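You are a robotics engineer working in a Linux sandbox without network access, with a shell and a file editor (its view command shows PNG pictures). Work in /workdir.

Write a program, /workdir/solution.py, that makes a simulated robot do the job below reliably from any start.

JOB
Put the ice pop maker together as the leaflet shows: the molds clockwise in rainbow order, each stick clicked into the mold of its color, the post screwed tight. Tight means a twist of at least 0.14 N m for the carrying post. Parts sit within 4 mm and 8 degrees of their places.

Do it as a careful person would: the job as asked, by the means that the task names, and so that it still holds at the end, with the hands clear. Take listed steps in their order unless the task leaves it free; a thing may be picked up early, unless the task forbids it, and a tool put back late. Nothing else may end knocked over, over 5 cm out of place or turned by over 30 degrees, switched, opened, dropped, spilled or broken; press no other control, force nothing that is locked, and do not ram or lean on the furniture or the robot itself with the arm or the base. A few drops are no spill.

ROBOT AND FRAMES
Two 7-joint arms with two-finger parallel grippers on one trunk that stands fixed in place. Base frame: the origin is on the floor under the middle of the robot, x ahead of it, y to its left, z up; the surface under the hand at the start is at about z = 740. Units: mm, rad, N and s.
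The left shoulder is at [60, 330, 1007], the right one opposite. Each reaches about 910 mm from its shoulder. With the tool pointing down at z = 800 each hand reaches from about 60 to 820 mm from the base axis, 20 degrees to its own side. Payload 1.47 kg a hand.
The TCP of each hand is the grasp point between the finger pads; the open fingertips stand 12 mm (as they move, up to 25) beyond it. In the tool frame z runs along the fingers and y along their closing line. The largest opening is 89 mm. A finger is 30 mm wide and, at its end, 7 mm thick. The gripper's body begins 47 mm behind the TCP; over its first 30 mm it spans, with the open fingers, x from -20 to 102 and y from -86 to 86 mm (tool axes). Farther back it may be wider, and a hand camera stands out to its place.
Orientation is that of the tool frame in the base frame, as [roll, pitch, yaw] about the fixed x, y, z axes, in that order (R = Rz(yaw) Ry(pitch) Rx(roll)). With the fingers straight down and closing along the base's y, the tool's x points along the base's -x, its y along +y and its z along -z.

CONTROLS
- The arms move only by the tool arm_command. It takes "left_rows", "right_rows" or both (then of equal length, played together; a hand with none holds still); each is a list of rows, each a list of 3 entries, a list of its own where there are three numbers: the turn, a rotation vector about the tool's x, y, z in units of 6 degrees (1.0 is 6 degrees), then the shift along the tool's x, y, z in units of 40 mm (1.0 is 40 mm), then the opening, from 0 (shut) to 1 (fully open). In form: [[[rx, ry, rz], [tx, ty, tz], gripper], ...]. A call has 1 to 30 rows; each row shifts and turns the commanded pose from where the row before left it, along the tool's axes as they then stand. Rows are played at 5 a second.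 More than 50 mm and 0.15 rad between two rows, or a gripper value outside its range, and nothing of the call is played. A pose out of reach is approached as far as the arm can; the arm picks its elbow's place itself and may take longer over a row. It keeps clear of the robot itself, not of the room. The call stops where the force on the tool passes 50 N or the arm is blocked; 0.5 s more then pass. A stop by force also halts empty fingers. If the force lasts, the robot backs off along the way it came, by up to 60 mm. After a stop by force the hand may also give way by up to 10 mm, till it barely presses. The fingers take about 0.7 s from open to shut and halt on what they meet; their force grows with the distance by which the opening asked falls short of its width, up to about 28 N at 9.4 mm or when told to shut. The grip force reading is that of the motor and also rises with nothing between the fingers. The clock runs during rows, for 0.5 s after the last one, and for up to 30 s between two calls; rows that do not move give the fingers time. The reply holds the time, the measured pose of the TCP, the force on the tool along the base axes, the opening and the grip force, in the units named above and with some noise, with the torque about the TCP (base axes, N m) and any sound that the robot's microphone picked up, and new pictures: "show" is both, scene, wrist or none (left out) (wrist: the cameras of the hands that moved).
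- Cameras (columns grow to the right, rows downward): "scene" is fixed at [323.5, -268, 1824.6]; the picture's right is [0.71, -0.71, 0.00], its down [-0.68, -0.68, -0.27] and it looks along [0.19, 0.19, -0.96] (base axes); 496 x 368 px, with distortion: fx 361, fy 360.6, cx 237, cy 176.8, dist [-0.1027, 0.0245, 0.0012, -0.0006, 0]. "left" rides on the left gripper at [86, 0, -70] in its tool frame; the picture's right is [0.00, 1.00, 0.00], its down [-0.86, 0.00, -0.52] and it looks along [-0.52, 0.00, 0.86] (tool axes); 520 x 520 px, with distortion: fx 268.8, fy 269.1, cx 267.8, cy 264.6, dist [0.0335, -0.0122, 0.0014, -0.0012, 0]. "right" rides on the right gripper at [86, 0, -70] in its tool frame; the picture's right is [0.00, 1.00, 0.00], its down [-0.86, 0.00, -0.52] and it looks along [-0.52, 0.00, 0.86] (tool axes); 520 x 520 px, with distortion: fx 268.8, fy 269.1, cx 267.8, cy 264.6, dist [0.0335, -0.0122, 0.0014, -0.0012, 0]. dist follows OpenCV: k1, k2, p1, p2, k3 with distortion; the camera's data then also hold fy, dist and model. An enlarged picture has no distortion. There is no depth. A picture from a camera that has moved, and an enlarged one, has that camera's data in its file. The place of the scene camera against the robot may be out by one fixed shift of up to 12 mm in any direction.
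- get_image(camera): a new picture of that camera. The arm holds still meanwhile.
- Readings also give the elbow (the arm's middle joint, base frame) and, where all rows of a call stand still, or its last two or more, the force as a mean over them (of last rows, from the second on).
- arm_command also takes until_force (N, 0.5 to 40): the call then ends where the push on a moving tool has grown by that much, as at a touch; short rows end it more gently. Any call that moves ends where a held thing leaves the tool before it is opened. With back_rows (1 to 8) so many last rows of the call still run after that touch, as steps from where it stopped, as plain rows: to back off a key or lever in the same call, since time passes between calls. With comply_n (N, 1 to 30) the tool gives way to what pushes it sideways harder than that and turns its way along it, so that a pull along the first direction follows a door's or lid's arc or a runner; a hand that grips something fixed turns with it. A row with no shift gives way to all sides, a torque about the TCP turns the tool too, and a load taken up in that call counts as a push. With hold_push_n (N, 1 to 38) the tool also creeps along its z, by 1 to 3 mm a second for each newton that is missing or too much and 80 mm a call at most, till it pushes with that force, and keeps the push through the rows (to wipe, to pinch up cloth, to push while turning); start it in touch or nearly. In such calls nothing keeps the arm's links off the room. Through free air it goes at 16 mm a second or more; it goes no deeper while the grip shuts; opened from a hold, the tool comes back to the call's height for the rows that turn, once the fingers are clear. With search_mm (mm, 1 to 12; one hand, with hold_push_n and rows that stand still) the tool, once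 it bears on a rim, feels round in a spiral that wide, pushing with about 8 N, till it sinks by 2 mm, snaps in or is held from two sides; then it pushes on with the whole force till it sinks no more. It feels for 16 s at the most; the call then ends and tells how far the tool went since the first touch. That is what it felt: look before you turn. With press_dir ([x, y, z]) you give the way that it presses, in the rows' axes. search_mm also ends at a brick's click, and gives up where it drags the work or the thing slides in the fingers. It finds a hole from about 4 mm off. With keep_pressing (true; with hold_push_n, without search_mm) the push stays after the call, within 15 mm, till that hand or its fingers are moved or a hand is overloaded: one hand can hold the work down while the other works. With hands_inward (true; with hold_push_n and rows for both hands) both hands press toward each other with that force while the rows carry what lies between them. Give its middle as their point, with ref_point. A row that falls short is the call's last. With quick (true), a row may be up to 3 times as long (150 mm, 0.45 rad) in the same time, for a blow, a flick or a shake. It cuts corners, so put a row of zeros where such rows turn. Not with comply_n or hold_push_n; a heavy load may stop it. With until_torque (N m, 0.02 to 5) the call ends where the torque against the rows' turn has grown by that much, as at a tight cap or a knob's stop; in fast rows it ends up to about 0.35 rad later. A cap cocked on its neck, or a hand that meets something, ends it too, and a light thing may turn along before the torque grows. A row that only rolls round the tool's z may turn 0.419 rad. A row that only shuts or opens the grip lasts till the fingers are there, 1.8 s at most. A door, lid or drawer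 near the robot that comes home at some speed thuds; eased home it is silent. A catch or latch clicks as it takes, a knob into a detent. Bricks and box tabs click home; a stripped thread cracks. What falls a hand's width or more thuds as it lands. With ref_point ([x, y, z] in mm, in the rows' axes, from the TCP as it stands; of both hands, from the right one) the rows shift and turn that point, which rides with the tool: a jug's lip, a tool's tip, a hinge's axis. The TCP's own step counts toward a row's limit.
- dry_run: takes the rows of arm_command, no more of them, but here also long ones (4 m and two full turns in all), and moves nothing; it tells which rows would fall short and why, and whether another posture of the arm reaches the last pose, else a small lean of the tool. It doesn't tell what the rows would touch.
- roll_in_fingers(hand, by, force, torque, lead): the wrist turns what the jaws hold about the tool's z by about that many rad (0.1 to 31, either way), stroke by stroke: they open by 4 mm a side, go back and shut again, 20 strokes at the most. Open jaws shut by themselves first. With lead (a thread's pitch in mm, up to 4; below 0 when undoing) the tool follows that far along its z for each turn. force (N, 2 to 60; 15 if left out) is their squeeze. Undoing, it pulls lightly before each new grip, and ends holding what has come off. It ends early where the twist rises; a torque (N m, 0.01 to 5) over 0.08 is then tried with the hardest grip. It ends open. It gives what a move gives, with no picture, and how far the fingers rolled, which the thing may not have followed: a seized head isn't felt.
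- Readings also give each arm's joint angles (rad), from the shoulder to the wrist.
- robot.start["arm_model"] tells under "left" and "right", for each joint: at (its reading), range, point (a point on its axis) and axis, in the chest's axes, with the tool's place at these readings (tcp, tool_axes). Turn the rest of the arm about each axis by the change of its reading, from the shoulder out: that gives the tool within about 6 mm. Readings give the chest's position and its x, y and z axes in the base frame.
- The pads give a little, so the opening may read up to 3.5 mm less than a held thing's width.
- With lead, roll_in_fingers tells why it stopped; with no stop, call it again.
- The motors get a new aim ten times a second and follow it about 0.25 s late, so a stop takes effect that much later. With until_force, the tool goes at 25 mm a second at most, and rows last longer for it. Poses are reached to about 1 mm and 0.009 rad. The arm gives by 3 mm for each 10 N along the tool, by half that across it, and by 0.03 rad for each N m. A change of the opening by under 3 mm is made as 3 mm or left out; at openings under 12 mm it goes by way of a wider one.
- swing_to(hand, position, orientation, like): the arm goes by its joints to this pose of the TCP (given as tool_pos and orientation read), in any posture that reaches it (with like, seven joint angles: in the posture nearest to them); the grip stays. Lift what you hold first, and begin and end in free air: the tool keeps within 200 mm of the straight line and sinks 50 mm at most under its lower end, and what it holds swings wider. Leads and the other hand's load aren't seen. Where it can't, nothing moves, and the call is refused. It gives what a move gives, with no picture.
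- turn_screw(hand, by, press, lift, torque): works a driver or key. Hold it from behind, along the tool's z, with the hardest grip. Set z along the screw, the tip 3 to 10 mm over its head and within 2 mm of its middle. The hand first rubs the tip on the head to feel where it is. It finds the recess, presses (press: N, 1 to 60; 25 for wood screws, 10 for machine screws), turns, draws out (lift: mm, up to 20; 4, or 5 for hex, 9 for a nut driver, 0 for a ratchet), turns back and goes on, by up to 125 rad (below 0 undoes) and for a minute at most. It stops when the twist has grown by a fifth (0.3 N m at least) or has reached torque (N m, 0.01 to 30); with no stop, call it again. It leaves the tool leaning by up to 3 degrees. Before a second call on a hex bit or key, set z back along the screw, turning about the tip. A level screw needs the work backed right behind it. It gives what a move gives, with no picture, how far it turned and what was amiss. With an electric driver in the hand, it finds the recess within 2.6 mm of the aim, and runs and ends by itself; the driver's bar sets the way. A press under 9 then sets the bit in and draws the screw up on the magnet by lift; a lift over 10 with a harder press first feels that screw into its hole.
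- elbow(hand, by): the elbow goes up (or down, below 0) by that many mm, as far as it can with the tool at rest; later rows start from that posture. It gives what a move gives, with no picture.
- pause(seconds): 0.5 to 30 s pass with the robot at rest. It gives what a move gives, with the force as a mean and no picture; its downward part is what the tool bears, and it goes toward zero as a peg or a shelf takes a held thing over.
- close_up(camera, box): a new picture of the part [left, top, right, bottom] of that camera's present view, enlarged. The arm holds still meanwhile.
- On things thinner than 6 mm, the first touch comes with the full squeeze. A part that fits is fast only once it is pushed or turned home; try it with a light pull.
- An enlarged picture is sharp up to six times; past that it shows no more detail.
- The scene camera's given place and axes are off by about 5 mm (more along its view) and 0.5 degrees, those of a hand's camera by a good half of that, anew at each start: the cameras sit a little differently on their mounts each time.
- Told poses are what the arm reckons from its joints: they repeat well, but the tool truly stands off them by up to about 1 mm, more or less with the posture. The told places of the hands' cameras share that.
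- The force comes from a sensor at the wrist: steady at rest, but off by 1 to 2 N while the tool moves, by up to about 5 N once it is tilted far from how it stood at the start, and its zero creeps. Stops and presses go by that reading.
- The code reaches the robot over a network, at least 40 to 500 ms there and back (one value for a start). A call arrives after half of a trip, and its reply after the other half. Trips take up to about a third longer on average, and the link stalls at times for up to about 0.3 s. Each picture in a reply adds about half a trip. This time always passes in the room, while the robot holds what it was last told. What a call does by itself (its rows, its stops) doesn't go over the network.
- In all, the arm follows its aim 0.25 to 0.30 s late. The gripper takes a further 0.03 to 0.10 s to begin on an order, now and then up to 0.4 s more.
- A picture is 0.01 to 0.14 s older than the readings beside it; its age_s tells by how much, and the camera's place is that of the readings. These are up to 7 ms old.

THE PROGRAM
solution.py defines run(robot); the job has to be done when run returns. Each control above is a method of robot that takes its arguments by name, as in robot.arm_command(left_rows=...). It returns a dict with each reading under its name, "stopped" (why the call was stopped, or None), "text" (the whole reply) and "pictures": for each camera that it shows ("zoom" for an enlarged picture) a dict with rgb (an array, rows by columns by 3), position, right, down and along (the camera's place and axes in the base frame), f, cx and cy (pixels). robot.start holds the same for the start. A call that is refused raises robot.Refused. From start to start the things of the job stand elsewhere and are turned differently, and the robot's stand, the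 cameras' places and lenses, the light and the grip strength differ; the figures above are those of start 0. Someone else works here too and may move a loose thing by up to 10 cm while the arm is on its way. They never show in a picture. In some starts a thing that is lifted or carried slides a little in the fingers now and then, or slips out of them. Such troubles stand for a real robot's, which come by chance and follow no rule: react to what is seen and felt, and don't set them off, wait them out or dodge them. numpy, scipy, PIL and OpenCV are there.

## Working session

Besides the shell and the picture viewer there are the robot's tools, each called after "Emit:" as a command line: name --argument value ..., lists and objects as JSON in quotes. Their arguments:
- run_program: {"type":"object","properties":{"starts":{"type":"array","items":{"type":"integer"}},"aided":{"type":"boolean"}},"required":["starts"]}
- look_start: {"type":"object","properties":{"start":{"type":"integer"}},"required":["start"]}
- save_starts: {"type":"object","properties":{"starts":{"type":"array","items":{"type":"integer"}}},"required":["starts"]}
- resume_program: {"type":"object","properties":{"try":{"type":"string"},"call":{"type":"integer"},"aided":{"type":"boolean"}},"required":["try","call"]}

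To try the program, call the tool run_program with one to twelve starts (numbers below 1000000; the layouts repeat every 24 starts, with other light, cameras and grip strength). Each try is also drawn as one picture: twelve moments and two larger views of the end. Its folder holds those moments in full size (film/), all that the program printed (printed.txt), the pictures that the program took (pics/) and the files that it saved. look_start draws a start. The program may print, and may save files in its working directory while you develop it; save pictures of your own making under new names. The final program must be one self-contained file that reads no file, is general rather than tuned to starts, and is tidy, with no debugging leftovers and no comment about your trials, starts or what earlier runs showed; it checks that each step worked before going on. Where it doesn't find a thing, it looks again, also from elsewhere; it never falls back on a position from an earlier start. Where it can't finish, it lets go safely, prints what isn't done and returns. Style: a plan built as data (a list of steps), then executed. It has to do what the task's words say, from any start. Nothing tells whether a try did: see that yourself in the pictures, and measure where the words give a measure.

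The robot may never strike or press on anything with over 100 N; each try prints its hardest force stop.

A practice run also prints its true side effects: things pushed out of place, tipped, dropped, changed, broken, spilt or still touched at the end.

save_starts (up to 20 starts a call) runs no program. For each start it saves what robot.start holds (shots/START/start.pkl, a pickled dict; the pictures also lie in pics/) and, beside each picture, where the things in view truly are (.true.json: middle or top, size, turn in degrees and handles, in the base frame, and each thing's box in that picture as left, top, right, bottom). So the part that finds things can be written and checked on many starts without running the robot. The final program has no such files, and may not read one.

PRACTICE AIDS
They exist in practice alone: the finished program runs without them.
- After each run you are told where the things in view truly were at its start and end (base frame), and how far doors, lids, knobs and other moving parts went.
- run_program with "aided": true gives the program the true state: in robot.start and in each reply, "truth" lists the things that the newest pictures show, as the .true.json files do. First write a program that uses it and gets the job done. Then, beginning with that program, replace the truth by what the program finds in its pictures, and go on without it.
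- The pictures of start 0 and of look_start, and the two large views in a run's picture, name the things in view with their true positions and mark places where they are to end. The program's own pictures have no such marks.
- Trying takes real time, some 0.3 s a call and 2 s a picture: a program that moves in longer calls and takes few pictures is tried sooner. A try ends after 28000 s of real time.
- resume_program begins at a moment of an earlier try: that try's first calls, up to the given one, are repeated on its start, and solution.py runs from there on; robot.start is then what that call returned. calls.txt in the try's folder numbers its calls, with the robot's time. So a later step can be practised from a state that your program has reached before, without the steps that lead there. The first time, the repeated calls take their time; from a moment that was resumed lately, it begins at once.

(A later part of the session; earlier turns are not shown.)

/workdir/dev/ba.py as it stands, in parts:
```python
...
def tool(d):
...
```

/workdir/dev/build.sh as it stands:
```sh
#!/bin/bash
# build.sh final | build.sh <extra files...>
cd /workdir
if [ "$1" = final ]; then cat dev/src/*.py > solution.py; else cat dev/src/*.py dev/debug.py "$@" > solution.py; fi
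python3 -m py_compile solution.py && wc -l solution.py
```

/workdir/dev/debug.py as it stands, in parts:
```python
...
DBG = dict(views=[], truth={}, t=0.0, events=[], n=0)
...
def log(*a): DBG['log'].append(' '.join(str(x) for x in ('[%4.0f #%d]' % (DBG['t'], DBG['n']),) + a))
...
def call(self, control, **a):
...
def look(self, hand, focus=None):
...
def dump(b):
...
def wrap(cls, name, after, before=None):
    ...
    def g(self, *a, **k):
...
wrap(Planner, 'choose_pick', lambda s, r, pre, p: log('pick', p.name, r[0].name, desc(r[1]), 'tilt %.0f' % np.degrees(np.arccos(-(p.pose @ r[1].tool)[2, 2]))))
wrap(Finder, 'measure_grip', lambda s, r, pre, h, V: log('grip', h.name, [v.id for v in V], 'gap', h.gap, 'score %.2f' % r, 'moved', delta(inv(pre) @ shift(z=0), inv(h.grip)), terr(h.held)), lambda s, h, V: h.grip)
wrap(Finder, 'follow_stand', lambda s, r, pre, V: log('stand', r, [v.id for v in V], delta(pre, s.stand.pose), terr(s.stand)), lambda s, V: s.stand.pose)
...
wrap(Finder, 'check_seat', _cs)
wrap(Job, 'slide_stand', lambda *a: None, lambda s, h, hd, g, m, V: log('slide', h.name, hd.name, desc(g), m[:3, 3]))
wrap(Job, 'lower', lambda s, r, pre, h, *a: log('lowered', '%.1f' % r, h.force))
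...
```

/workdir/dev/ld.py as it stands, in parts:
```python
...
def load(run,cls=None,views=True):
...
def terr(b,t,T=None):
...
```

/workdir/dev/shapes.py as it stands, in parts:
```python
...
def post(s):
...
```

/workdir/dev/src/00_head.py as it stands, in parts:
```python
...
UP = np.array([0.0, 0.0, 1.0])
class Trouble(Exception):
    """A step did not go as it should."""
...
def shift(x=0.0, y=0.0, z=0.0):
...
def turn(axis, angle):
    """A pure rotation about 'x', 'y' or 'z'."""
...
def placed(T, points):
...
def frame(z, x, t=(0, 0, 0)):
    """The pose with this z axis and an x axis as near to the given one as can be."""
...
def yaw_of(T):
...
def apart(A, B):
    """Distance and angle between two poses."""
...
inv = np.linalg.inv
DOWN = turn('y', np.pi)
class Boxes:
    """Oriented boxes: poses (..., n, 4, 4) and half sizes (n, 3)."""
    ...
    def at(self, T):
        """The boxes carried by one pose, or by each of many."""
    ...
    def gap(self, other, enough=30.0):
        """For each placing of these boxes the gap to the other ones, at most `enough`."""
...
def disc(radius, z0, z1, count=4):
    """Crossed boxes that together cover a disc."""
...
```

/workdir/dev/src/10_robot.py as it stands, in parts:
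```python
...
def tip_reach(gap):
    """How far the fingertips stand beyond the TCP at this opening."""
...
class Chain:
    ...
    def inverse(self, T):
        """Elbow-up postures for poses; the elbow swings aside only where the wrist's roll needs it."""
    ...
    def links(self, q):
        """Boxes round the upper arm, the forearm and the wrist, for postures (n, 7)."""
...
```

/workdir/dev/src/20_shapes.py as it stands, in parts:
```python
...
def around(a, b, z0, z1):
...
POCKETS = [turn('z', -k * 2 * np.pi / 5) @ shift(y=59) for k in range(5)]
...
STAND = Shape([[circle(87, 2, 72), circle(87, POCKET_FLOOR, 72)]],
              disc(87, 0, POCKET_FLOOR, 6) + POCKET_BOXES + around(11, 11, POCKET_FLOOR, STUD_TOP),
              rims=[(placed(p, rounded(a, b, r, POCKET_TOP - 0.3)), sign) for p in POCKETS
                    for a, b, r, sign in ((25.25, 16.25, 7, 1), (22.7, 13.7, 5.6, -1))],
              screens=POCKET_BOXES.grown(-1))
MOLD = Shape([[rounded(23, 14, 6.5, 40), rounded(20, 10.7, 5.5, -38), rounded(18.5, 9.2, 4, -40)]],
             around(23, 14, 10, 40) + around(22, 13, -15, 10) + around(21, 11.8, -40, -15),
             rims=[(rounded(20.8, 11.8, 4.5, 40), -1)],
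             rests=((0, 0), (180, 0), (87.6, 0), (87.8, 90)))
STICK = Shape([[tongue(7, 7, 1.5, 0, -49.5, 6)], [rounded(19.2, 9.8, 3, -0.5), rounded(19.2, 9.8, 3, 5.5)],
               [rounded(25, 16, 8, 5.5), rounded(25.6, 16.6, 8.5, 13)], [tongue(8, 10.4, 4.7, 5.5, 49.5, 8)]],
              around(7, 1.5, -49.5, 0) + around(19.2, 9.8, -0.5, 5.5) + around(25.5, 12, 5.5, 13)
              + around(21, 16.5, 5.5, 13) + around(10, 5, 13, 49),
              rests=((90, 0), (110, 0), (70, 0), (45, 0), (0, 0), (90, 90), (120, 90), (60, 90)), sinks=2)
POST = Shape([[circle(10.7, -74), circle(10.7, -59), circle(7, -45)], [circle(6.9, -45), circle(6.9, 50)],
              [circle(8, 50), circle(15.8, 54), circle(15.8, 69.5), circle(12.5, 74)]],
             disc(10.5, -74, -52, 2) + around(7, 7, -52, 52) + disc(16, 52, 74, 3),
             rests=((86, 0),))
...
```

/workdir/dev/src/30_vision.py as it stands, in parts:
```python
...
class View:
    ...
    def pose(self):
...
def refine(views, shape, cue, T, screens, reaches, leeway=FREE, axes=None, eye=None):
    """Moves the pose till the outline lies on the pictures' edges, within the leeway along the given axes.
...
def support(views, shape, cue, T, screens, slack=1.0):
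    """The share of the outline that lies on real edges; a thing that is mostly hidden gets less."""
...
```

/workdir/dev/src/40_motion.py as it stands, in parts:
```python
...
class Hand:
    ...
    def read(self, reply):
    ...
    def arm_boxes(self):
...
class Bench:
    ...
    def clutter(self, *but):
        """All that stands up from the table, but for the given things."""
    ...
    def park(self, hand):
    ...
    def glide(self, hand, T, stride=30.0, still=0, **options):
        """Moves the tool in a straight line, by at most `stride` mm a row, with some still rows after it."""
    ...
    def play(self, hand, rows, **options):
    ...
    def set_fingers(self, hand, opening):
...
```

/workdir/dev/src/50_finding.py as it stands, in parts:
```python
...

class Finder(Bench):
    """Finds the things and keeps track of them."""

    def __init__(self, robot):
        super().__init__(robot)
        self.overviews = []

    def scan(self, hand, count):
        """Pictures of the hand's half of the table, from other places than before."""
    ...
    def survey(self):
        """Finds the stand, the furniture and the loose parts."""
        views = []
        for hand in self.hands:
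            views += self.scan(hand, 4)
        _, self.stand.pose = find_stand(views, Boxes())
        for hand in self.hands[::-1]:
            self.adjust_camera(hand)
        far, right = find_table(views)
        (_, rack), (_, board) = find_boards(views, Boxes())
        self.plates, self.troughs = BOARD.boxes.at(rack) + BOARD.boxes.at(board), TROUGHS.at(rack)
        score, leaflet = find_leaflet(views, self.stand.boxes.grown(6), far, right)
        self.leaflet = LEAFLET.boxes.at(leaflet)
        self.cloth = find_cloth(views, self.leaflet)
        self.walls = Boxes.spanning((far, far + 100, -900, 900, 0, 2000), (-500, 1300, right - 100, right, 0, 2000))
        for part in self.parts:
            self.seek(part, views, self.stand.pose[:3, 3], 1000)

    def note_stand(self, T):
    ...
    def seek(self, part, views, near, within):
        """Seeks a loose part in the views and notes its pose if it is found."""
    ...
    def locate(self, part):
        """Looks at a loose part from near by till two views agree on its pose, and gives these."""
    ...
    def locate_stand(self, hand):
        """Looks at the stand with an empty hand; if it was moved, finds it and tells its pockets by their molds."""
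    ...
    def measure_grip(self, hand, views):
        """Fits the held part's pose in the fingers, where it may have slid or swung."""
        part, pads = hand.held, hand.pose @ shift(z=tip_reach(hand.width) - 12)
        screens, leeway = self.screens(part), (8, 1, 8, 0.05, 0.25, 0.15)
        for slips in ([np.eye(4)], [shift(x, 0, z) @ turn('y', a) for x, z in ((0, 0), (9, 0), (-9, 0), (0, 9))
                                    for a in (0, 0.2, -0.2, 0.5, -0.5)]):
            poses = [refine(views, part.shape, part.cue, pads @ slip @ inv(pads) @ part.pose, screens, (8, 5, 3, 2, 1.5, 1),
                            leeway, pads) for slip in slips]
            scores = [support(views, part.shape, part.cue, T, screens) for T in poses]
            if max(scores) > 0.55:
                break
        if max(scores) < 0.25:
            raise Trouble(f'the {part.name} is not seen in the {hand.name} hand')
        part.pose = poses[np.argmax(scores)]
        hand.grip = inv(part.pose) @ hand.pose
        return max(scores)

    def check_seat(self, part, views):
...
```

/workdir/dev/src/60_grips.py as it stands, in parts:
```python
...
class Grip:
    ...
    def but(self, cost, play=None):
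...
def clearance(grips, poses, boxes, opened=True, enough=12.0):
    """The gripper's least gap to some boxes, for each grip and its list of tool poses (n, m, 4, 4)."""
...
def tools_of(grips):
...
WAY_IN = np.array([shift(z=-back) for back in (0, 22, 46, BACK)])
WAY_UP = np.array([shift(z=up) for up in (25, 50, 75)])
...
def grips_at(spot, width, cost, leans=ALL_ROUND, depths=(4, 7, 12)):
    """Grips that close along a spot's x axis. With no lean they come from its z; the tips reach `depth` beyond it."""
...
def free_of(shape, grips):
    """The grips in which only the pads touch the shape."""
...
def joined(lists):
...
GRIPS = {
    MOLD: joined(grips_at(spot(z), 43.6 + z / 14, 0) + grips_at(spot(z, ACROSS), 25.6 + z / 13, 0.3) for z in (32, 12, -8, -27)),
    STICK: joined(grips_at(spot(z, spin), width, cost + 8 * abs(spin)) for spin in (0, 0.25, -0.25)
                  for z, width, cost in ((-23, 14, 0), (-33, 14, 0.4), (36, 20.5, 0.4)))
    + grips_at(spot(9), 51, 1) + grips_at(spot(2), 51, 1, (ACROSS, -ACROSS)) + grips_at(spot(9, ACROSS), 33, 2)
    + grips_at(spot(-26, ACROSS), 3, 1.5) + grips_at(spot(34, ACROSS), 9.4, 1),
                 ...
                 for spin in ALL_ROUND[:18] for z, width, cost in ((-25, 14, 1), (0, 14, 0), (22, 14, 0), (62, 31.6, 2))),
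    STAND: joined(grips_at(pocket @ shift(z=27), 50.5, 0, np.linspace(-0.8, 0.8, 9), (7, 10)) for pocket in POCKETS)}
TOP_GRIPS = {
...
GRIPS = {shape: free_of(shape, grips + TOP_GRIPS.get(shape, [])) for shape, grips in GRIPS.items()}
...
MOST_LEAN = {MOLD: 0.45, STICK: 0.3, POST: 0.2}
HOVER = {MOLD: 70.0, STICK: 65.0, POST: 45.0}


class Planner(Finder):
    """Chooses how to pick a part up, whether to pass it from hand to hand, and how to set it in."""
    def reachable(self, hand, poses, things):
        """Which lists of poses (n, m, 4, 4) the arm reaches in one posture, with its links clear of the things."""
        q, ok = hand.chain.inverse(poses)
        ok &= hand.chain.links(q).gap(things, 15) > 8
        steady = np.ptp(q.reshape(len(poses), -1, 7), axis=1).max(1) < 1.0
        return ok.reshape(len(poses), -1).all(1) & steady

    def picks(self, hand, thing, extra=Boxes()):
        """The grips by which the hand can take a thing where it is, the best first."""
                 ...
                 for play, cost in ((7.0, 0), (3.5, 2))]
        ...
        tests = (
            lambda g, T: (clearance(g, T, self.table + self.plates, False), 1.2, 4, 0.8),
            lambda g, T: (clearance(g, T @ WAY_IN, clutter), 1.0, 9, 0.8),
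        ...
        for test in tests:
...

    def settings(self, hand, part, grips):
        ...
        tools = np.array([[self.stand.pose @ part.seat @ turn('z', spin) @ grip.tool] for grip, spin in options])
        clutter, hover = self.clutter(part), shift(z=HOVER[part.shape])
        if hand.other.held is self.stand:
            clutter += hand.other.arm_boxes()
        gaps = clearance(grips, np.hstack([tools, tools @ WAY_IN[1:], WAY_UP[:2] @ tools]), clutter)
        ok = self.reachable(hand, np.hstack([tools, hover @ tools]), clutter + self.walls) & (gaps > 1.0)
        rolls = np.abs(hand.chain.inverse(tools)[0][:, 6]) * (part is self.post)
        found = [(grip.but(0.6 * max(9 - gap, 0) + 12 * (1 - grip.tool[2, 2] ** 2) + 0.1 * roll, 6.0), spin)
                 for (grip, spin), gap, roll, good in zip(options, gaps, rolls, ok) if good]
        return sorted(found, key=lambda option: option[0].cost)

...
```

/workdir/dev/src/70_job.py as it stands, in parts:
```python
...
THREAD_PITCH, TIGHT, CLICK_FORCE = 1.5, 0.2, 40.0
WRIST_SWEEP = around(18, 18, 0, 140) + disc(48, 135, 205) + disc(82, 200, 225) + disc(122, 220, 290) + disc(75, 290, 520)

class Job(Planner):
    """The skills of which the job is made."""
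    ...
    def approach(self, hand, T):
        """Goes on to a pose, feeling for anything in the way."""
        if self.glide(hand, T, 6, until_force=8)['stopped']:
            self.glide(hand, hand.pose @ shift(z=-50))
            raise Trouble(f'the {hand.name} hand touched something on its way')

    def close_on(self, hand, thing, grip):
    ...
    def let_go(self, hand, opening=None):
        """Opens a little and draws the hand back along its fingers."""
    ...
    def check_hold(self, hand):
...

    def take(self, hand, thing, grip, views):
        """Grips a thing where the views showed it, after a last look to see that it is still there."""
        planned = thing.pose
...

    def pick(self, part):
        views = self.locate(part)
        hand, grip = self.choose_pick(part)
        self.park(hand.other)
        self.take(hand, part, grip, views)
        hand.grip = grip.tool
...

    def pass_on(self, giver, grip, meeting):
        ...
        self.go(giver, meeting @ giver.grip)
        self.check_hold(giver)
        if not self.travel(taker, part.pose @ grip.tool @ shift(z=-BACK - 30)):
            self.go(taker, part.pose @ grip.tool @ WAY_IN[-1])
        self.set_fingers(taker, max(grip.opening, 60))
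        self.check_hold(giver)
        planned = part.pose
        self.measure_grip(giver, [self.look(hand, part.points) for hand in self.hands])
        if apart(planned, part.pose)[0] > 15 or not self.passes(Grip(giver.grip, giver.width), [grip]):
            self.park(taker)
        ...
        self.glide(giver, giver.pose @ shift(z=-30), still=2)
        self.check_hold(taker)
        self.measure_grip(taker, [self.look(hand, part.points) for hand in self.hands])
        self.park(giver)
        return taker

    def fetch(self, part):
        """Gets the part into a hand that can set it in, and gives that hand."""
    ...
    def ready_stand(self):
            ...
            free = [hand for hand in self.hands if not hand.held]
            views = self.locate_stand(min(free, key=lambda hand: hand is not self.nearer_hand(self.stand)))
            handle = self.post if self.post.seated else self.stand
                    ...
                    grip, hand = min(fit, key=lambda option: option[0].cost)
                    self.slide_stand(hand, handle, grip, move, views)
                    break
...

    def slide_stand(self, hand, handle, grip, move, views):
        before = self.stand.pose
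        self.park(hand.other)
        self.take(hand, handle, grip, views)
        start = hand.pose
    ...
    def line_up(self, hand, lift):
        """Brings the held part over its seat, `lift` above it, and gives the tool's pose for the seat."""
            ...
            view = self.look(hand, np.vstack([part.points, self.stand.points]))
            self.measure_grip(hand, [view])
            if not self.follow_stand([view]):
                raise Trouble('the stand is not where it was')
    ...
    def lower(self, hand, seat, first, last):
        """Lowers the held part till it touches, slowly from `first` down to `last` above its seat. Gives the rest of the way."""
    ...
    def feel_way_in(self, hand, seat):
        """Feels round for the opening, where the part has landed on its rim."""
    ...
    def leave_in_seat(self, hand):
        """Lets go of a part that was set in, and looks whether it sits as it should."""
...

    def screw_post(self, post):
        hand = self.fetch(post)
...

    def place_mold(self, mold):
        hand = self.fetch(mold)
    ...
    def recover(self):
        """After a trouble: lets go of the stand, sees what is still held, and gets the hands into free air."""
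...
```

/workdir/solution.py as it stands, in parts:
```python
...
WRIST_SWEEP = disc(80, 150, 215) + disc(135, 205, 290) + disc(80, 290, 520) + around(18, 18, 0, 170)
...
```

```bash
cd /workdir; ls runs/010_start5/pics | head -40; python3 - <<'E'
import json,glob
for s in range(24):
    t=json.load(open(glob.glob(f'shots/{s}/pics/*scene*.true.json')[0])) if glob.glob(f'shots/{s}/pics/*scene*.true.json') else None
    if s==0: print(str(t)[:600])
    t=t if isinstance(t,list) else t.get('things',t)
    p=[x for x in t if x['name']=='carrying post']
    print(s,[(x['centre'],x.get('yaw'),x.get('tilt')) for x in p])
E
```

```text
000_left.json
000_left.png
000_right.json
000_right.png
000_scene.json
000_scene.png
005_left.json
005_left.png
007_left.json
007_left.png
010_left.json
010_left.png
013_left.json
013_left.png
017_right.json
017_right.png
019_right.json
019_right.png
022_right.json
022_right.png
024_right.json
024_right.png
028_zoom.json
028_zoom.png
031_zoom.json
031_zoom.png
033_zoom.json
033_zoom.png
036_zoom.json
036_zoom.png
040_zoom.json
040_zoom.png
043_zoom.json
043_zoom.png
045_zoom.json
045_zoom.png
048_zoom.json
048_zoom.png
051_zoom.json
051_zoom.png
{'time_s': 0.0, 'things': [{'name': 'ice pop stand', 'centre': [557.0, -66.0, 757.0], 'size': [174.0, 174.0, 34.0], 'yaw': 28.0, 'tilt': 0, 'foot_top_z': [740.0, 774.0], 'box': [217, 151, 272, 204]}, {'name': 'red mold', 'centre': [623.0, 294.0, 789.0], 'size': [46.0, 28.0, 80.0], 'yaw': 47.0, 'tilt': 0, 'foot_top_z': [749.0, 829.0], 'box': [174, 72, 186, 96]}, {'name': 'orange mold', 'centre': [711.0, 93.0, 789.0], 'size': [46.0, 28.0, 80.0], 'yaw': 97.0, 'tilt': 0, 'foot_top_z': [749.0, 829.0], 'box': [235, 94, 251, 116]}, {'name': 'yellow mold', 'centre': [553.0, 309.0, 789.0], 'size': [46.
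0 [([753.0, 199.0, 759.0], 18.0, 84)]
1 [([750.0, 338.0, 754.0], -135.0, 87)]
2 [([712.0, 230.0, 763.0], -103.0, 88)]
3 [([549.0, 175.0, 760.0], 178.0, 85)]
4 [([706.0, 203.0, 759.0], 22.0, 84)]
5 [([839.0, 399.0, 754.0], 4.0, 88)]
6 [([693.0, 300.0, 758.0], 140.0, 92)]
7 [([627.0, 361.0, 759.0], -21.0, 84)]
8 [([774.0, 264.0, 759.0], 34.0, 84)]
9 [([727.0, 46.0, 759.0], 17.0, 84)]
10 [([582.0, 241.0, 758.0], 167.0, 92)]
11 [([536.0, 331.0, 759.0], 158.0, 83)]
12 [([679.0, 361.0, 763.0], 127.0, 88)]
13 [([592.0, 255.0, 756.0], -31.0, 90)]
14 [([565.0, 289.0, 759.0], -120.0, 84)]
15 [([745.0, 248.0, 759.0], 109.0, 83)]
16 [([701.0, 466.0, 754.0], -76.0, 88)]
17 [([748.0, 180.0, 758.0], -62.0, 92)]
18 [([704.0, 328.0, 756.0], 55.0, 90)]
19 [([693.0, 512.0, 754.0], 89.0, 87)]
20 [([530.0, 270.0, 759.0], 91.0, 83)]
21 [([647.0, 364.0, 758.0], 80.0, 92)]
22 [([635.0, 255.0, 758.0], -106.0, 92)]
23 [([667.0, 361.0, 758.0], 85.0, 92)]
```

```bash
cd /workdir; cat > dev/t6.py <<'E'
exec(open('dev/ld.py').read())
def desc(g): return 'w%.0f play%.0f cost%.1f z%.0f lean%.0f'%(g.width,g.play,g.cost,(g.tool@shift(z=tip_reach(g.width)-10))[2,3],np.degrees(np.arccos(-g.tool[2,2])))
b=load('010_start0'); b.post.pose=None
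h=b.left; gs=GRIPS[STAND]; T=b.stand.pose@tools_of(gs); print(len(gs))
W=WRIST_SWEEP.at(b.stand.pose)
a=clearance(gs,T,b.table+b.plates,False); c=clearance(gs,T@WAY_IN,W); c0=clearance(gs,T@WAY_IN,b.clutter(b.stand))
r=b.reachable(h,np.hstack([T,T@WAY_IN[-1]]),b.clutter(b.stand)); r2=b.reachable(h,np.hstack([T,T@WAY_IN[-1]]),W)
q,ok=h.chain.inverse(T); lg=h.chain.links(q).gap(W,50)
for i in np.argsort(-c)[:14]: print(desc(gs[i]),'floor %.1f sweep %.1f clutter %.1f'%(a[i],c[i],c0[i]),r[i],r2[i],'%.0f'%lg[i],T[i,0,:3,2],T[i,0,:3,0])
b=load('010_start5'); p=b.post; h=b.left
for t in b.parts: print(t.name, None if t.pose is None else t.pose[:3,3], terr(b,t))
for tilt in (15,20,25,30,35):
  for side in (1,-1):
    T=shift(839,376,754)@turn('y',-np.radians(tilt))@DOWN@turn('z',side*np.pi/2)
    q,ok=h.chain.inverse(np.array([T,T@WAY_IN[-1],WAY_UP[-1]@T])); print(tilt,side,ok,q[0],h.chain.links(q).gap(b.leaflet,50))
E
python3 dev/t6.py
```

```text
120
w50 play7 cost1.0 z29 lean46 floor 11.1 sweep 12.0 clutter 12.0 False False -99 [-0.6  0.3 -0.7] [ 0.6 -0.3 -0.7]
w50 play7 cost0.2 z27 lean46 floor 9.0 sweep 12.0 clutter 12.0 False False -100 [-0.6  0.3 -0.7] [ 0.6 -0.3 -0.7]
w50 play7 cost1.0 z29 lean46 floor 11.2 sweep 12.0 clutter 12.0 False False -21 [ 0.1  0.7 -0.7] [-0.1 -0.7 -0.7]
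w50 play7 cost0.2 z27 lean46 floor 9.2 sweep 12.0 clutter 12.0 False False -22 [ 0.1  0.7 -0.7] [-0.1 -0.7 -0.7]
w50 play7 cost1.0 z29 lean46 floor 11.1 sweep 12.0 clutter 12.0 True False -12 [ 0.7  0.1 -0.7] [-0.7 -0.1 -0.7]
w50 play7 cost0.2 z27 lean46 floor 9.0 sweep 12.0 clutter 12.0 True False -14 [ 0.7  0.1 -0.7] [-0.7 -0.1 -0.7]
w50 play7 cost0.2 z27 lean46 floor 8.8 sweep 12.0 clutter 12.0 False False -11 [ 0.3 -0.6 -0.7] [-0.3  0.6 -0.7]
w50 play7 cost1.0 z29 lean46 floor 10.9 sweep 12.0 clutter 12.0 False False -9 [ 0.3 -0.6 -0.7] [-0.3  0.6 -0.7]
w50 play7 cost1.0 z29 lean46 floor 0.3 sweep 12.0 clutter -10.6 False False 7 [-0.5 -0.5 -0.7] [ 0.5  0.5 -0.7]
w50 play7 cost0.2 z27 lean46 floor -1.8 sweep 12.0 clutter -10.6 False False 5 [-0.5 -0.5 -0.7] [ 0.5  0.5 -0.7]
w50 play7 cost1.0 z29 lean34 floor 12.0 sweep -1.0 clutter 12.0 False False -79 [-0.5  0.2 -0.8] [ 0.7 -0.4 -0.6]
w50 play7 cost0.2 z27 lean34 floor 10.7 sweep -1.0 clutter 12.0 False False -81 [-0.5  0.2 -0.8] [ 0.7 -0.4 -0.6]
w50 play7 cost0.2 z27 lean46 floor 9.5 sweep -4.9 clutter 12.0 False False -100 [-0.6  0.3 -0.7] [-0.6  0.3  0.7]
w50 play7 cost1.0 z29 lean34 floor 12.0 sweep -5.4 clutter 12.0 False False -19 [ 0.3 -0.5 -0.8] [-0.4  0.7 -0.6]
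post [839.4 398.1 754.7] [ 0.4 -0.9  0.7]
red mold [638.6 305.4 789.1] [ 0.6 -1.6  0.1]
orange mold [684.9 200.5 789.9] [-1.1 -1.5  0.9]
yellow mold [ 640.6 -200.8  779.9] [ -75.4 -588.8   -9.1]
green mold [641.6 495.2 752.1] [ 1.6 -0.8  0.1]
blue mold [817.5 152.3 755. ] [-0.5 -0.7  3. ]
red stick [ 565.5 -207.4  758.2] [0.5 0.6 0.2]
orange stick [ 688.  -102.7  766.8] [-1.  -0.7  1.8]
yellow stick [722.3 383.3 792.3] [ 84.3 586.3 -10.7]
green stick [ 658.7 -344.6  761.5] [-0.3  0.4 -0.5]
blue stick [ 779.9 -227.3  763.4] [ 0.9  0.7 -1.6]
15 1 [ True  True  True] [-0.1  1.3  0.   0.6  0.   0.9  1.5] [50. 50. 50.]
15 -1 [ True  True  True] [-0.1  1.3  0.   0.6  0.   0.9 -1.6] [50. 50. 50.]
20 1 [ True  True  True] [-0.1  1.2  0.   0.9  0.   0.7  1.5] [50. 50. 50.]
20 -1 [ True  True  True] [-0.1  1.2  0.   0.9  0.   0.7 -1.7] [50. 50. 50.]
25 1 [ True  True  True] [-0.1  1.1  0.   1.1  0.1  0.5  1.5] [50. 50. 50.]
25 -1 [ True  True  True] [-0.1  1.1  0.   1.1  0.1  0.5 -1.7] [50. 50. 50.]
30 1 [ True  True  True] [-0.1  1.1  0.   1.2  0.1  0.3  1.4] [50. 50. 50.]
30 -1 [ True  True  True] [-0.1  1.1  0.   1.2  0.1  0.3 -1.7] [50. 50. 50.]
35 1 [False False False] [-0.1  1.1  0.   1.3  0.2  0.2  1.4] [50. 50. 50.]
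35 -1 [False False False] [-0.1  1.1  0.   1.3  0.2  0.2 -1.8] [50. 50. 50.]
```

```bash
cd /workdir; grep -n -i -B1 -A1 roll runs/009_start3/calls.txt | cut -c1-400; grep -n -i "post" runs/009_start3/printed.txt | cut -c1-1200 | head; ls runs/009_start3/film; sed -n 1,5p runs/009_start3/calls.txt | cut -c1-300
```

```text
70-70 148.8 s arm_command
71:71 225.4 s roll_in_fingers
72-72 226.8 s arm_command
1:[  102 #40] located post err [ 0.7  0.7 -0.7] tilt 85/85 ['16:0.75', '17:0.52']
2:[  102 #40] pick post left w14 play7 cost3.1 z0 lean90 tilt 9
12:[  149 #70] post [ 1.3 -0.2  4.2] time: 148.8
33:[  225 #71] post [-1.4  0.1  3.7] time: 225.4
00_0s.png
01_17s.png
02_37s.png
03_61s.png
04_105s.png
05_126s.png
06_141s.png
07_238s.png
08_282s.png
09_332s.png
10_389s.png
11_442s.png
1 1.9 s swing_to
2 4.1 s swing_to
3 6.5 s swing_to
4 6.6 s get_image
5 9.2 s swing_to
```

```bash
cd /workdir; sed -n 12,56p runs/009_start3/printed.txt | cut -c1-700
```

```text
[  149 #70] post [ 1.3 -0.2  4.2] time: 148.8
left_tool_pos: [380.0, 299.8, 1060.1]
left_orientation: [-3.14, 0.0, -1.841]
left_force: [-0.1, 0.0, 0.0]
left_wrist_torque: [-0.01, -0.01, 0.0]
left_finger_gap: 88.9
left_finger_force: 0.2
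left_joint angles: [0.099, -0.539, -0.005, 2.272, -0.002, 1.407, -1.745]
left_elbow: [-45.0, 341.0, 1285.1]
right_tool_pos: [505.2, 5.2, 912.7]
right_orientation: [-3.136, 0.014, -2.524]
right_force: [1.0, 0.0, 0.1]
right_wrist_torque: [0.05, 0.03, -0.01]
right_finger_gap: 31.5
right_finger_force: 28.5
right_joint angles: [-0.003, 0.429, 0.757, 1.77, -0.34, 1.063, -2.887]
right_elbow: [217.0, -295.0, 1257.2]
right joints allow a turn about the tool's z of: [6.283, -0.524]
chest position: [0.0, 0.1, 1007.0]
chest axes: [[1.0, 0.0, 0.0], [0.0, 1.0, 0.0], [0.0, 0.0, 1.0]]
stopped in row 17 (right hand): the force on the tool changed by as much as was asked; the commanded pose now lies on the row's line, as far along as the tool got
[  225 #71] post [-1.4  0.1  3.7] time: 225.4
left_tool_pos: [380.0, 299.8, 1060.1]
left_orientation: [-3.14, 0.0, -1.841]
left_force: [0.0, 0.0, 0.1]
left_mean force: [-0.07, -0.05, 0.08]
left_wrist_torque: [0.0, -0.01, -0.01]
left_finger_gap: 88.9
left_finger_force: 0.1
left_joint angles: [0.099, -0.539, -0.005, 2.272, -0.002, 1.407, -1.745]
left_elbow: [-45.0, 341.0, 1285.1]
right_tool_pos: [502.5, 5.5, 912.2]
right_orientation: [-3.128, -0.002, -1.337]
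right_force: [0.0, -0.1, -0.2]
right_mean force: [0.02, -0.06, -0.37]
right_wrist_torque: [0.03, 0.01, 0.01]
right_finger_gap: 46.5
right_finger_force: 0.2
right_joint angles: [0.621, 0.325, 0.035, 1.787, -0.021, 1.019, 2.0]
right_elbow: [174.8, -245.0, 1267.9]
chest position: [0.0, 0.1, 1007.0]
chest axes: [[1.0, 0.0, 0.0], [0.0, 1.0, 0.0], [0.0, 0.0, 1.0]]
fingers rolled: 20.787
strokes: 8
[  238 #78] located red mold err [0.5 0.7 0.5] tilt 90/88 ['26:0.83', '27:0.88']
```

```bash
cd /workdir; cat > dev/t6.py <<'E'
exec(open('dev/ld.py').read())
def desc(g): return 'w%.0f play%.0f cost%.1f z%.0f lean%.0f'%(g.width,g.play,g.cost,(g.tool@shift(z=tip_reach(g.width)-10))[2,3],np.degrees(np.arccos(-g.tool[2,2])))
b=load('010_start17'); 
for t in b.parts: t.pose=None
b.plates=Boxes(); b.troughs=Boxes()
gs=free_of(STAND,grips_at(POCKETS[0]@shift(0,5,27),50.5,0,np.linspace(-1.2,1.2,25),(7,)))
h=b.left
for x in (480,540):
  for az in range(-180,180,18):
    b.stand.pose=shift(x,0,740)@turn('z',np.radians(az)); T=b.stand.pose@tools_of(gs)
    W=WRIST_SWEEP.at(b.stand.pose)
    a=clearance(gs,T,b.table,False); c=clearance(gs,T@WAY_IN,W,enough=30)
    r=b.reachable(h,np.hstack([T,T@WAY_IN[-1]]),b.table); q,ok=h.chain.inverse(T); lg=h.chain.links(q).gap(W,50)
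    good=np.nonzero((a>2)&(c>2)&r)[0]
    print(x,'pocket az',az+90,[(int(np.degrees(np.arccos(-gs[i].tool[2,2]))),int(np.sign(T[i,0,2,0])),int(c[i]),int(lg[i])) for i in good])
E
python3 dev/t6.py
```

```text
480 pocket az -90 []
480 pocket az -72 []
480 pocket az -54 []
480 pocket az -36 []
480 pocket az -18 []
480 pocket az 0 []
480 pocket az 18 [(34, -1, 3, -55)]
480 pocket az 36 [(51, 1, 4, 9), (45, -1, 30, -5), (40, -1, 21, -23), (34, -1, 3, -39)]
480 pocket az 54 [(51, 1, 4, 25), (57, 1, 18, 40), (63, 1, 30, 50), (68, 1, 30, 50), (45, -1, 30, 1), (40, -1, 21, -21), (34, -1, 3, -37)]
480 pocket az 72 [(51, 1, 4, 24), (57, 1, 18, 47), (63, 1, 30, 50), (68, 1, 30, 50), (45, -1, 30, 1), (40, -1, 21, -20), (34, -1, 3, -32)]
480 pocket az 90 [(51, 1, 4, 18), (57, 1, 18, 39), (63, 1, 30, 50), (68, 1, 30, 50), (45, -1, 30, -2), (40, -1, 21, -22), (34, -1, 3, -33)]
480 pocket az 108 [(34, -1, 3, -28)]
480 pocket az 126 []
480 pocket az 144 []
480 pocket az 162 []
480 pocket az 180 [(40, -1, 21, -22), (34, -1, 3, -27)]
480 pocket az 198 [(51, 1, 4, 24), (57, 1, 18, 45), (63, 1, 30, 50), (68, 1, 30, 50), (45, -1, 30, 1), (40, -1, 21, -20), (34, -1, 3, -36)]
480 pocket az 216 [(51, 1, 4, 24), (57, 1, 18, 47), (63, 1, 30, 50), (68, 1, 30, 50), (45, -1, 30, 1), (40, -1, 21, -20), (34, -1, 3, -33)]
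480 pocket az 234 [(51, 1, 4, 22), (57, 1, 18, 37), (63, 1, 30, 50), (68, 1, 30, 50), (45, -1, 30, 1), (40, -1, 21, -21), (34, -1, 3, -37)]
480 pocket az 252 [(45, -1, 30, -9), (40, -1, 21, -25), (34, -1, 3, -42)]
540 pocket az -90 []
540 pocket az -72 []
540 pocket az -54 []
540 pocket az -36 []
540 pocket az -18 []
540 pocket az 0 []
540 pocket az 18 []
540 pocket az 36 [(34, -1, 3, -37)]
540 pocket az 54 [(51, 1, 4, 26), (57, 1, 18, 44), (63, 1, 30, 50), (45, -1, 30, 3), (40, -1, 21, -18), (34, -1, 3, -34)]
540 pocket az 72 [(51, 1, 4, 26), (57, 1, 18, 48), (63, 1, 30, 50), (68, 1, 30, 50), (45, -1, 30, 4), (40, -1, 21, -13), (34, -1, 3, -26)]
540 pocket az 90 [(51, 1, 4, 23), (57, 1, 18, 43), (63, 1, 30, 50), (68, 1, 30, 50), (45, -1, 30, 3), (40, -1, 21, -15), (34, -1, 3, -31)]
540 pocket az 108 [(45, -1, 30, -10), (40, -1, 21, -14), (34, -1, 3, -18)]
540 pocket az 126 []
540 pocket az 144 []
540 pocket az 162 []
540 pocket az 180 [(40, -1, 21, -16), (34, -1, 3, -18)]
540 pocket az 198 [(51, 1, 4, 20), (57, 1, 18, 39), (63, 1, 30, 50), (68, 1, 30, 50), (45, -1, 30, 0), (40, -1, 21, -18), (34, -1, 3, -28)]
540 pocket az 216 [(51, 1, 4, 26), (57, 1, 18, 48), (63, 1, 30, 50), (68, 1, 30, 50), (45, -1, 30, 4), (40, -1, 21, -13), (34, -1, 3, -25)]
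540 pocket az 234 [(51, 1, 4, 26), (57, 1, 18, 46), (63, 1, 30, 50), (68, 1, 30, 50), (45, -1, 30, 3), (40, -1, 21, -17), (34, -1, 3, -32)]
540 pocket az 252 [(34, -1, 3, -37)]
```

```bash
cd /workdir; python3 - <<'E'
import json,glob,numpy as np
for s in range(24):
    th={}
    for f in glob.glob(f'shots/{s}/pics/*.true.json'):
        for x in json.load(open(f))['things']: th[x['name']]=x
    def d(a,b): return np.linalg.norm(np.subtract(th[a]['centre'],th[b]['centre'])[:2]) if a in th and b in th else -1
    C=('red','orange','yellow','green','blue')
    print(s,'m-board',int(max(d(c+' mold','mold board') for c in C)),int(d('carrying post','mold board')),'s-rack',int(max(d(c+' stick','stick board') for c in C)),'cross',int(min(x for x in [d(c+' stick','mold board') for c in C]+[d(c+' mold','stick board') for c in C] if x>0)) if 'mold board' in th and 'stick board' in th else None, end=' | ')
E
```

```text
0 m-board 135 115 s-rack 157 cross 426 | 1 m-board 195 181 s-rack 161 cross 458 | 2 m-board 242 77 s-rack 152 cross 354 | 3 m-board 161 90 s-rack 126 cross 410 | 4 m-board 116 108 s-rack 137 cross 432 | 5 m-board 198 172 s-rack 144 cross 378 | 6 m-board 157 140 s-rack 142 cross 405 | 7 m-board 223 111 s-rack 140 cross 427 | 8 m-board 202 86 s-rack 162 cross 411 | 9 m-board 193 142 s-rack 132 cross 418 | 10 m-board -1 -1 s-rack 155 cross None | 11 m-board 230 104 s-rack 174 cross 327 | 12 m-board -1 -1 s-rack 170 cross None | 13 m-board 171 133 s-rack 161 cross 408 | 14 m-board -1 -1 s-rack 175 cross None | 15 m-board -1 -1 s-rack 149 cross None | 16 m-board 135 157 s-rack 155 cross 428 | 17 m-board 183 115 s-rack 150 cross 422 | 18 m-board -1 -1 s-rack 154 cross None | 19 m-board 170 164 s-rack 132 cross 437 | 20 m-board 221 114 s-rack 146 cross 364 | 21 m-board -1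 -1 s-rack 156 cross None | 22 m-board -1 -1 s-rack 147 cross None | 23 m-board -1 -1 s-rack 159 cross None | 
```

```bash
cd /workdir; python3 - <<'E'
def sub(p,a,b):
    s=open(p).read(); assert s.count(a)==1,(p,a,s.count(a)); open(p,'w').write(s.replace(a,b))
F='dev/src/50_finding.py'; G='dev/src/60_grips.py'; J='dev/src/70_job.py'
sub(F,"""        for part in self.parts:
            self.seek(part, views, self.stand.pose[:3, 3], 1000)
""","""        for part in self.parts:
            self.seek(part, views, (rack if part in self.sticks else board)[:3, 3], 300)
""")
sub(F,'''        """Fits the held part's pose in the fingers, where it may have slid or swung."""
        part, pads = hand.held, hand.pose @ shift(z=tip_reach(hand.width) - 12)
        screens, leeway = self.screens(part), (8, 1, 8, 0.05, 0.25, 0.15)
        for slips in ([np.eye(4)], [shift(x, 0, z) @ turn('y', a) for x, z in ((0, 0), (9, 0), (-9, 0), (0, 9))
                                    for a in (0, 0.2, -0.2, 0.5, -0.5)]):
            poses = [refine(views, part.shape, part.cue, pads @ slip @ inv(pads) @ part.pose, screens, (8, 5, 3, 2, 1.5, 1),
                            leeway, pads) for slip in slips]
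            scores = [support(views, part.shape, part.cue, T, screens) for T in poses]
            if max(scores) > 0.55:
                break
        if max(scores) < 0.25:
            raise Trouble(f'the {part.name} is not seen in the {hand.name} hand')
        part.pose = poses[np.argmax(scores)]
        hand.grip = inv(part.pose) @ hand.pose
        return max(scores)
''','''        """Fits the held part's pose in the fingers, where it may have slid or swung. Tells whether it was seen."""
        part, pads = hand.held, hand.pose @ shift(z=tip_reach(hand.width) - 12)
        screens = self.screens(part)

        def fit(slip):
            T = refine(views, part.shape, part.cue, pads @ slip @ inv(pads) @ part.pose, screens, (6, 4, 3, 2, 1.5, 1),
                       (5, 0.6, 5, 0.025, 0.12, 0.06), pads)
            return support(views, part.shape, part.cue, T, screens), T
        score, T = fit(np.eye(4))
        if score < 0.55:
            fits = [fit(shift(x, 0, z) @ turn('y', a)) for x, z in ((0, 0), (9, 0), (-9, 0), (0, 9)) for a in SWINGS]
            score, T = max([(score, T)] + [(other - 0.06, U) for other, U in fits], key=lambda found: found[0])
        if score > 0.3:
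            part.pose, hand.grip = T, inv(T) @ hand.pose
        return score > 0.3
''')
sub(F,'''class Finder(Bench):''','''SWINGS = (0, 0.15, -0.15, 0.35, -0.35, 0.6, -0.6)


class Finder(Bench):''')
sub(G,"""        steady = np.ptp(q.reshape(len(poses), -1, 7), axis=1).max(1) < 1.0
""","""        steady = np.abs(np.diff(q.reshape(len(poses), -1, 7), axis=1)).max((1, 2)) < 1.0
""")
sub(G,"STAND: joined(grips_at(pocket @ shift(z=27), 50.5, 0, np.linspace(-0.8, 0.8, 9), (7, 10)) for pocket in POCKETS)}",
      "STAND: joined(grips_at(pocket @ shift(0, 3, 27), 50.5, 0, np.linspace(-1.05, 1.05, 15), (10,)) for pocket in POCKETS)}")
sub(G,"""        clutter, hover = self.clutter(part), shift(z=HOVER[part.shape])
        if hand.other.held is self.stand:
            clutter += hand.other.arm_boxes()
        gaps = clearance(grips, np.hstack([tools, tools @ WAY_IN[1:], WAY_UP[:2] @ tools]), clutter)
        ok = self.reachable(hand, np.hstack([tools, hover @ tools]), clutter + self.walls) & (gaps > 1.0)
        rolls = np.abs(hand.chain.inverse(tools)[0][:, 6]) * (part is self.post)
        found = [(grip.but(0.6 * max(9 - gap, 0) + 12 * (1 - grip.tool[2, 2] ** 2) + 0.1 * roll, 6.0), spin)
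                 for (grip, spin), gap, roll, good in zip(options, gaps, rolls, ok) if good]
""","""        work = tools @ (STROKE_PATH if part is self.post else shift()[None])
        clutter = self.clutter(part)
        gaps = clearance(grips, np.hstack([work, tools @ WAY_IN[1:], WAY_UP[:2] @ tools]), clutter)
        costs = 0.6 * np.maximum(9 - gaps, 0)
        if hand.other.held is self.stand:
            clutter += hand.other.arm_boxes()
            room = clearance(grips, work, hand.other.arm_boxes(), enough=60)
            gaps, costs = np.minimum(gaps, room), costs + (60 - room) / 10
        ok = self.reachable(hand, np.hstack([shift(z=HOVER[part.shape]) @ tools, work]), clutter + self.walls) & (gaps > 1.0)
        if part is self.post:
            costs += 0.3 * np.abs(hand.chain.inverse(work)[0][:, 6]).reshape(len(work), -1).max(1)
        found = [(grip.but(cost + 12 * (1 - grip.tool[2, 2] ** 2), 6.0), spin)
                 for (grip, spin), cost, good in zip(options, costs, ok) if good]
""")
sub(G,"""HOVER = {MOLD: 70.0, STICK: 65.0, POST: 45.0}
""","""HOVER = {MOLD: 70.0, STICK: 65.0, POST: 45.0}
STROKE = 2.1
STROKE_PATH = np.array([turn('z', roll) for roll in np.linspace(0, STROKE, 5)])
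""")
sub(G,"lambda g, T: (clearance(g, T, self.table + self.plates, False), 1.2, 4, 0.8),","lambda g, T: (clearance(g, T, self.table + self.plates, False), 0.3, 4, 0.8),")
sub(J,"WRIST_SWEEP = around(18, 18, 0, 140) + disc(48, 135, 205) + disc(82, 200, 225) + disc(122, 220, 290) + disc(75, 290, 520)",
      "WRIST_SWEEP = around(18, 18, 0, 140) + disc(48, 135, 205) + disc(80, 200, 520)")
sub(J,"""        if self.glide(hand, T, 6, until_force=8)['stopped']:
            self.glide(hand, hand.pose @ shift(z=-50))
            raise Trouble(f'the {hand.name} hand touched something on its way')
""","""        if self.glide(hand, T, 6, until_force=6)['stopped']:
            if apart(hand.pose, T)[0] > 3.5:
                self.glide(hand, hand.pose @ shift(z=-50))
                raise Trouble(f'the {hand.name} hand touched something on its way')
            self.glide(hand, hand.pose @ shift(z=-0.8))
""")
s=open(J).read()
s=s.replace("def take(self, hand, thing, grip, views):","def take(self, hand, thing, grip):").replace('"""Grips a thing where the views showed it,','"""Grips a thing where it was seen,')
s=s.replace("        views = self.locate(part)\n","        self.locate(part)\n").replace("self.take(hand, part, grip, views)","self.take(hand, part, grip)")
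s=s.replace("            views = self.locate_stand(min(free","            self.locate_stand(min(free").replace("self.slide_stand(hand, handle, grip, move, views)","self.slide_stand(hand, handle, grip, move)").replace("def slide_stand(self, hand, handle, grip, move, views):","def slide_stand(self, hand, handle, grip, move):").replace("self.take(hand, handle, grip, views)","self.take(hand, handle, grip)")
s=s.replace("""        self.measure_grip(giver, [self.look(hand, part.points) for hand in self.hands])
""","""        self.behold(giver, self.hands)
""").replace("""        self.check_hold(taker)
        self.measure_grip(taker, [self.look(hand, part.points) for hand in self.hands])
""","""        self.behold(taker, self.hands)
""").replace("""        self.check_hold(giver)
        planned = part.pose
""","""        planned = part.pose
""")
s=s.replace("""    def take(self""",'''    def behold(self, hand, lookers):
        """Makes sure that the hand still has its part, and sees how it sits in the fingers."""
        self.check_hold(hand)
        if not self.measure_grip(hand, [self.look(looker, hand.held.points) for looker in lookers]):
            raise Trouble(f'the {hand.held.name} is not seen in the {hand.name} hand')

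    def take(self''')
s=s.replace("""            self.measure_grip(hand, [view])
""","""            if not self.measure_grip(hand, [view]):
                raise Trouble(f'the {part.name} is not seen in the {hand.name} hand')
""")
i=s.index("    def screw_post"); j=s.index("    def place_mold")
s=s[:i]+'''    def hold_stand(self, hand):
        """Takes hold of the stand from the side, out of the way of the hand that turns the post."""
        self.locate_stand(hand)
        for grip in self.picks(hand, self.stand, WRIST_SWEEP.at(self.stand.pose))[:1]:
            self.take(hand, self.stand, grip)
        if hand.held is not self.stand:
            raise Trouble('the stand cannot be held')

    def screw_post(self, post):
        hand = self.fetch(post)
        self.park(hand)
        self.hold_stand(hand.other)
        seat = self.line_up(hand, 22)
        if self.lower(hand, seat, 15, -2) > 8.5 and self.feel_way_in(hand, seat) > 8.5:
            raise Trouble('the post caught on its stud')
        self.screw_in(hand)
        self.let_go(hand.other)
        self.park(hand.other)
        self.leave_in_seat(hand)

'''+s[j:]
open(J,'w').write(s)
sub('dev/debug.py',"""'score %.2f' % r, 'moved',""","""'score %s %.2f' % ('' if r else 'FAIL', support(V, h.held.shape, h.held.cue, h.held.pose, s.screens(h.held))), 'moved',""")
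sub('dev/debug.py',"lambda s, h, hd, g, m, V: log('slide'","lambda s, h, hd, g, m: log('slide'")
open('dev/debug.py','a').write("wrap(Job, 'take', lambda *a: None, lambda s, h, t, g: log('hold', h.name, desc(g), (t.pose @ g.tool)[:3, 2]) if t is s.stand else None)\n")
E
cat > dev/main_test.py <<'E'
def screw_in(self, hand):
    post = hand.held
    def tell(tag, r, pic=True):
        if pic: self.look(hand.other)
        t = DBG['truth']
        log(tag, 'roll %.2f' % (-(yaw_of(inv(DOWN) @ hand.pose) * 0 + np.arctan2(*(inv(start) @ hand.pose)[1::-1, 0])) * -1), 'd', (hand.pose - start)[:3, 3], 'F', hand.force, 'Tz %.3f %.3f' % (hand.torque[2], hand.other.torque[2]), 'gap', hand.gap,
            [(t[k]['centre'], t[k]['yaw']) for k in ('carrying post', 'ice pop stand')] if pic else '', r['text'].split('chest axes')[1].split('\n', 1)[-1][:300].replace('\n', ' | '))
    axis = (inv(hand.grip) @ shift(z=62))
    log('axis in tool', axis[:3, 3], axis[:3, 2])
    centre = placed(self.stand.pose, (0, 0, 0))
    start = frame(-UP, hand.pose[:3, 0], (*placed(post.pose, (0, 0, 62))[:2], hand.pose[2, 3]))
    for k in range(16):
        if MODE == 'own':
            rows = [[[0, 0, 0.15 / np.radians(6)], [0, 0, 0]]] * 14
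            r = self.play(hand, rows, until_torque=0.1, hold_push_n=3, ref_point=(axis[:3, 3] * (k == 0)).tolist())
            tell('stroke', r)
            if r['stopped']:
                for _ in range(25):
                    r = self.play(hand, [[[0, 0, 0.04 / np.radians(6)], [0, 0, 0]]] + [[[0, 0, 0], [0, 0, 0]]] * 2)
                    tell('creep', r, False)
                    if abs(hand.torque[2]) > LIMIT or 'crack' in r['text']: break
                tell('end', r)
                break
            hand.held = None
            self.set_fingers(hand, 42)
        else:
            r = self.call('roll_in_fingers', hand=hand.name, by=STROKE, lead=THREAD_PITCH, torque=TIGHT)
            hand.held = None; hand.opening = hand.gap
            tell('roll', r)
            if r['stopped'] or 'tight' in r['text'] or 'twist' in r['text']: break
        self.glide(hand, start)
        if MODE == 'own': self.set_fingers(hand, 0)
    hand.held = post
Job.screw_in = screw_in
def run(robot):
    global MODE, LIMIT
    b = Job(robot)
    try:
        b.survey()
        key = int(DBG['truth']['ice pop stand']['centre'][0])
        MODE, LIMIT = {557: ('own', 0.3)}.get(key, ('own', 5) if key > 685 else ('roll', 0))
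        log('mode', MODE, LIMIT, key)
        for f, p in [(b.screw_post, b.post)]:
            for _ in range(2):
                try: f(p); break
                except Trouble as e:
                    log('TROUBLE', e); b.recover()
    except Exception: print(traceback.format_exc()[-900:])
    dump(b); open('log.txt', 'w').write('\n'.join(DBG['log']))
E
dev/build.sh dev/main_test.py
cat > dev/t6.py <<'E'
exec(open('dev/ld.py').read())
def desc(g): return 'w%.0f play%.0f cost%.1f z%.0f lean%.0f'%(g.width,g.play,g.cost,(g.tool@shift(z=tip_reach(g.width)-10))[2,3],np.degrees(np.arccos(-g.tool[2,2])))
for run in ('010_start0','010_start17','010_start23','010_start5'):
    b=load(run); b.post.pose=None; S=b.stand.pose; print(b.truth['ice pop stand']['centre'],b.d['views'][0]['truth'].get('ice pop stand',{}).get('centre'))
    for h in b.hands:
        out=[]
        for yaw in range(0,72,9):
            b.stand.pose=S@turn('z',np.radians(yaw))
            G=b.picks(h,b.stand,WRIST_SWEEP.at(b.stand.pose)); out.append((len(G),int(np.degrees(np.arccos(-G[0].tool[2,2]))) if G else None))
        print(run,h.name,out)
E
python3 dev/t6.py
```

```text
1722 solution.py
[530.0, -37.0, 757.0] [557.0, -66.0, 757.0]
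010_start0 left [(4, 34), (2, 42), (6, 34), (6, 34), (6, 34), (8, 34), (10, 34), (6, 34)]
010_start0 right [(4, 42), (6, 34), (4, 34), (4, 34), (2, 42), (2, 42), (8, 34), (8, 34)]
[490.0, -84.0, 757.0] [660.0, -114.0, 757.0]
010_start17 left [(8, 34), (8, 34), (6, 34), (8, 34), (8, 34), (8, 34), (4, 34), (4, 34)]
010_start17 right [(2, 42), (2, 42), (8, 34), (6, 42), (4, 42), (4, 42), (4, 42), (2, 42)]
[531.0, -27.0, 757.0] [696.0, -43.0, 757.0]
010_start23 left [(4, 34), (6, 34), (6, 34), (6, 34), (4, 42), (6, 34), (6, 34), (4, 34)]
010_start23 right [(2, 42), (2, 42), (8, 34), (6, 34), (4, 42), (4, 42), (4, 34), (4, 34)]
[531.0, 48.0, 757.0] [652.0, 63.0, 757.0]
010_start5 left [(2, 42), (8, 34), (6, 34), (6, 34), (4, 42), (8, 34), (4, 34), (4, 42)]
010_start5 right [(8, 34), (4, 34), (2, 42), (4, 34), (4, 34), (8, 34), (8, 34), (8, 34)]
```

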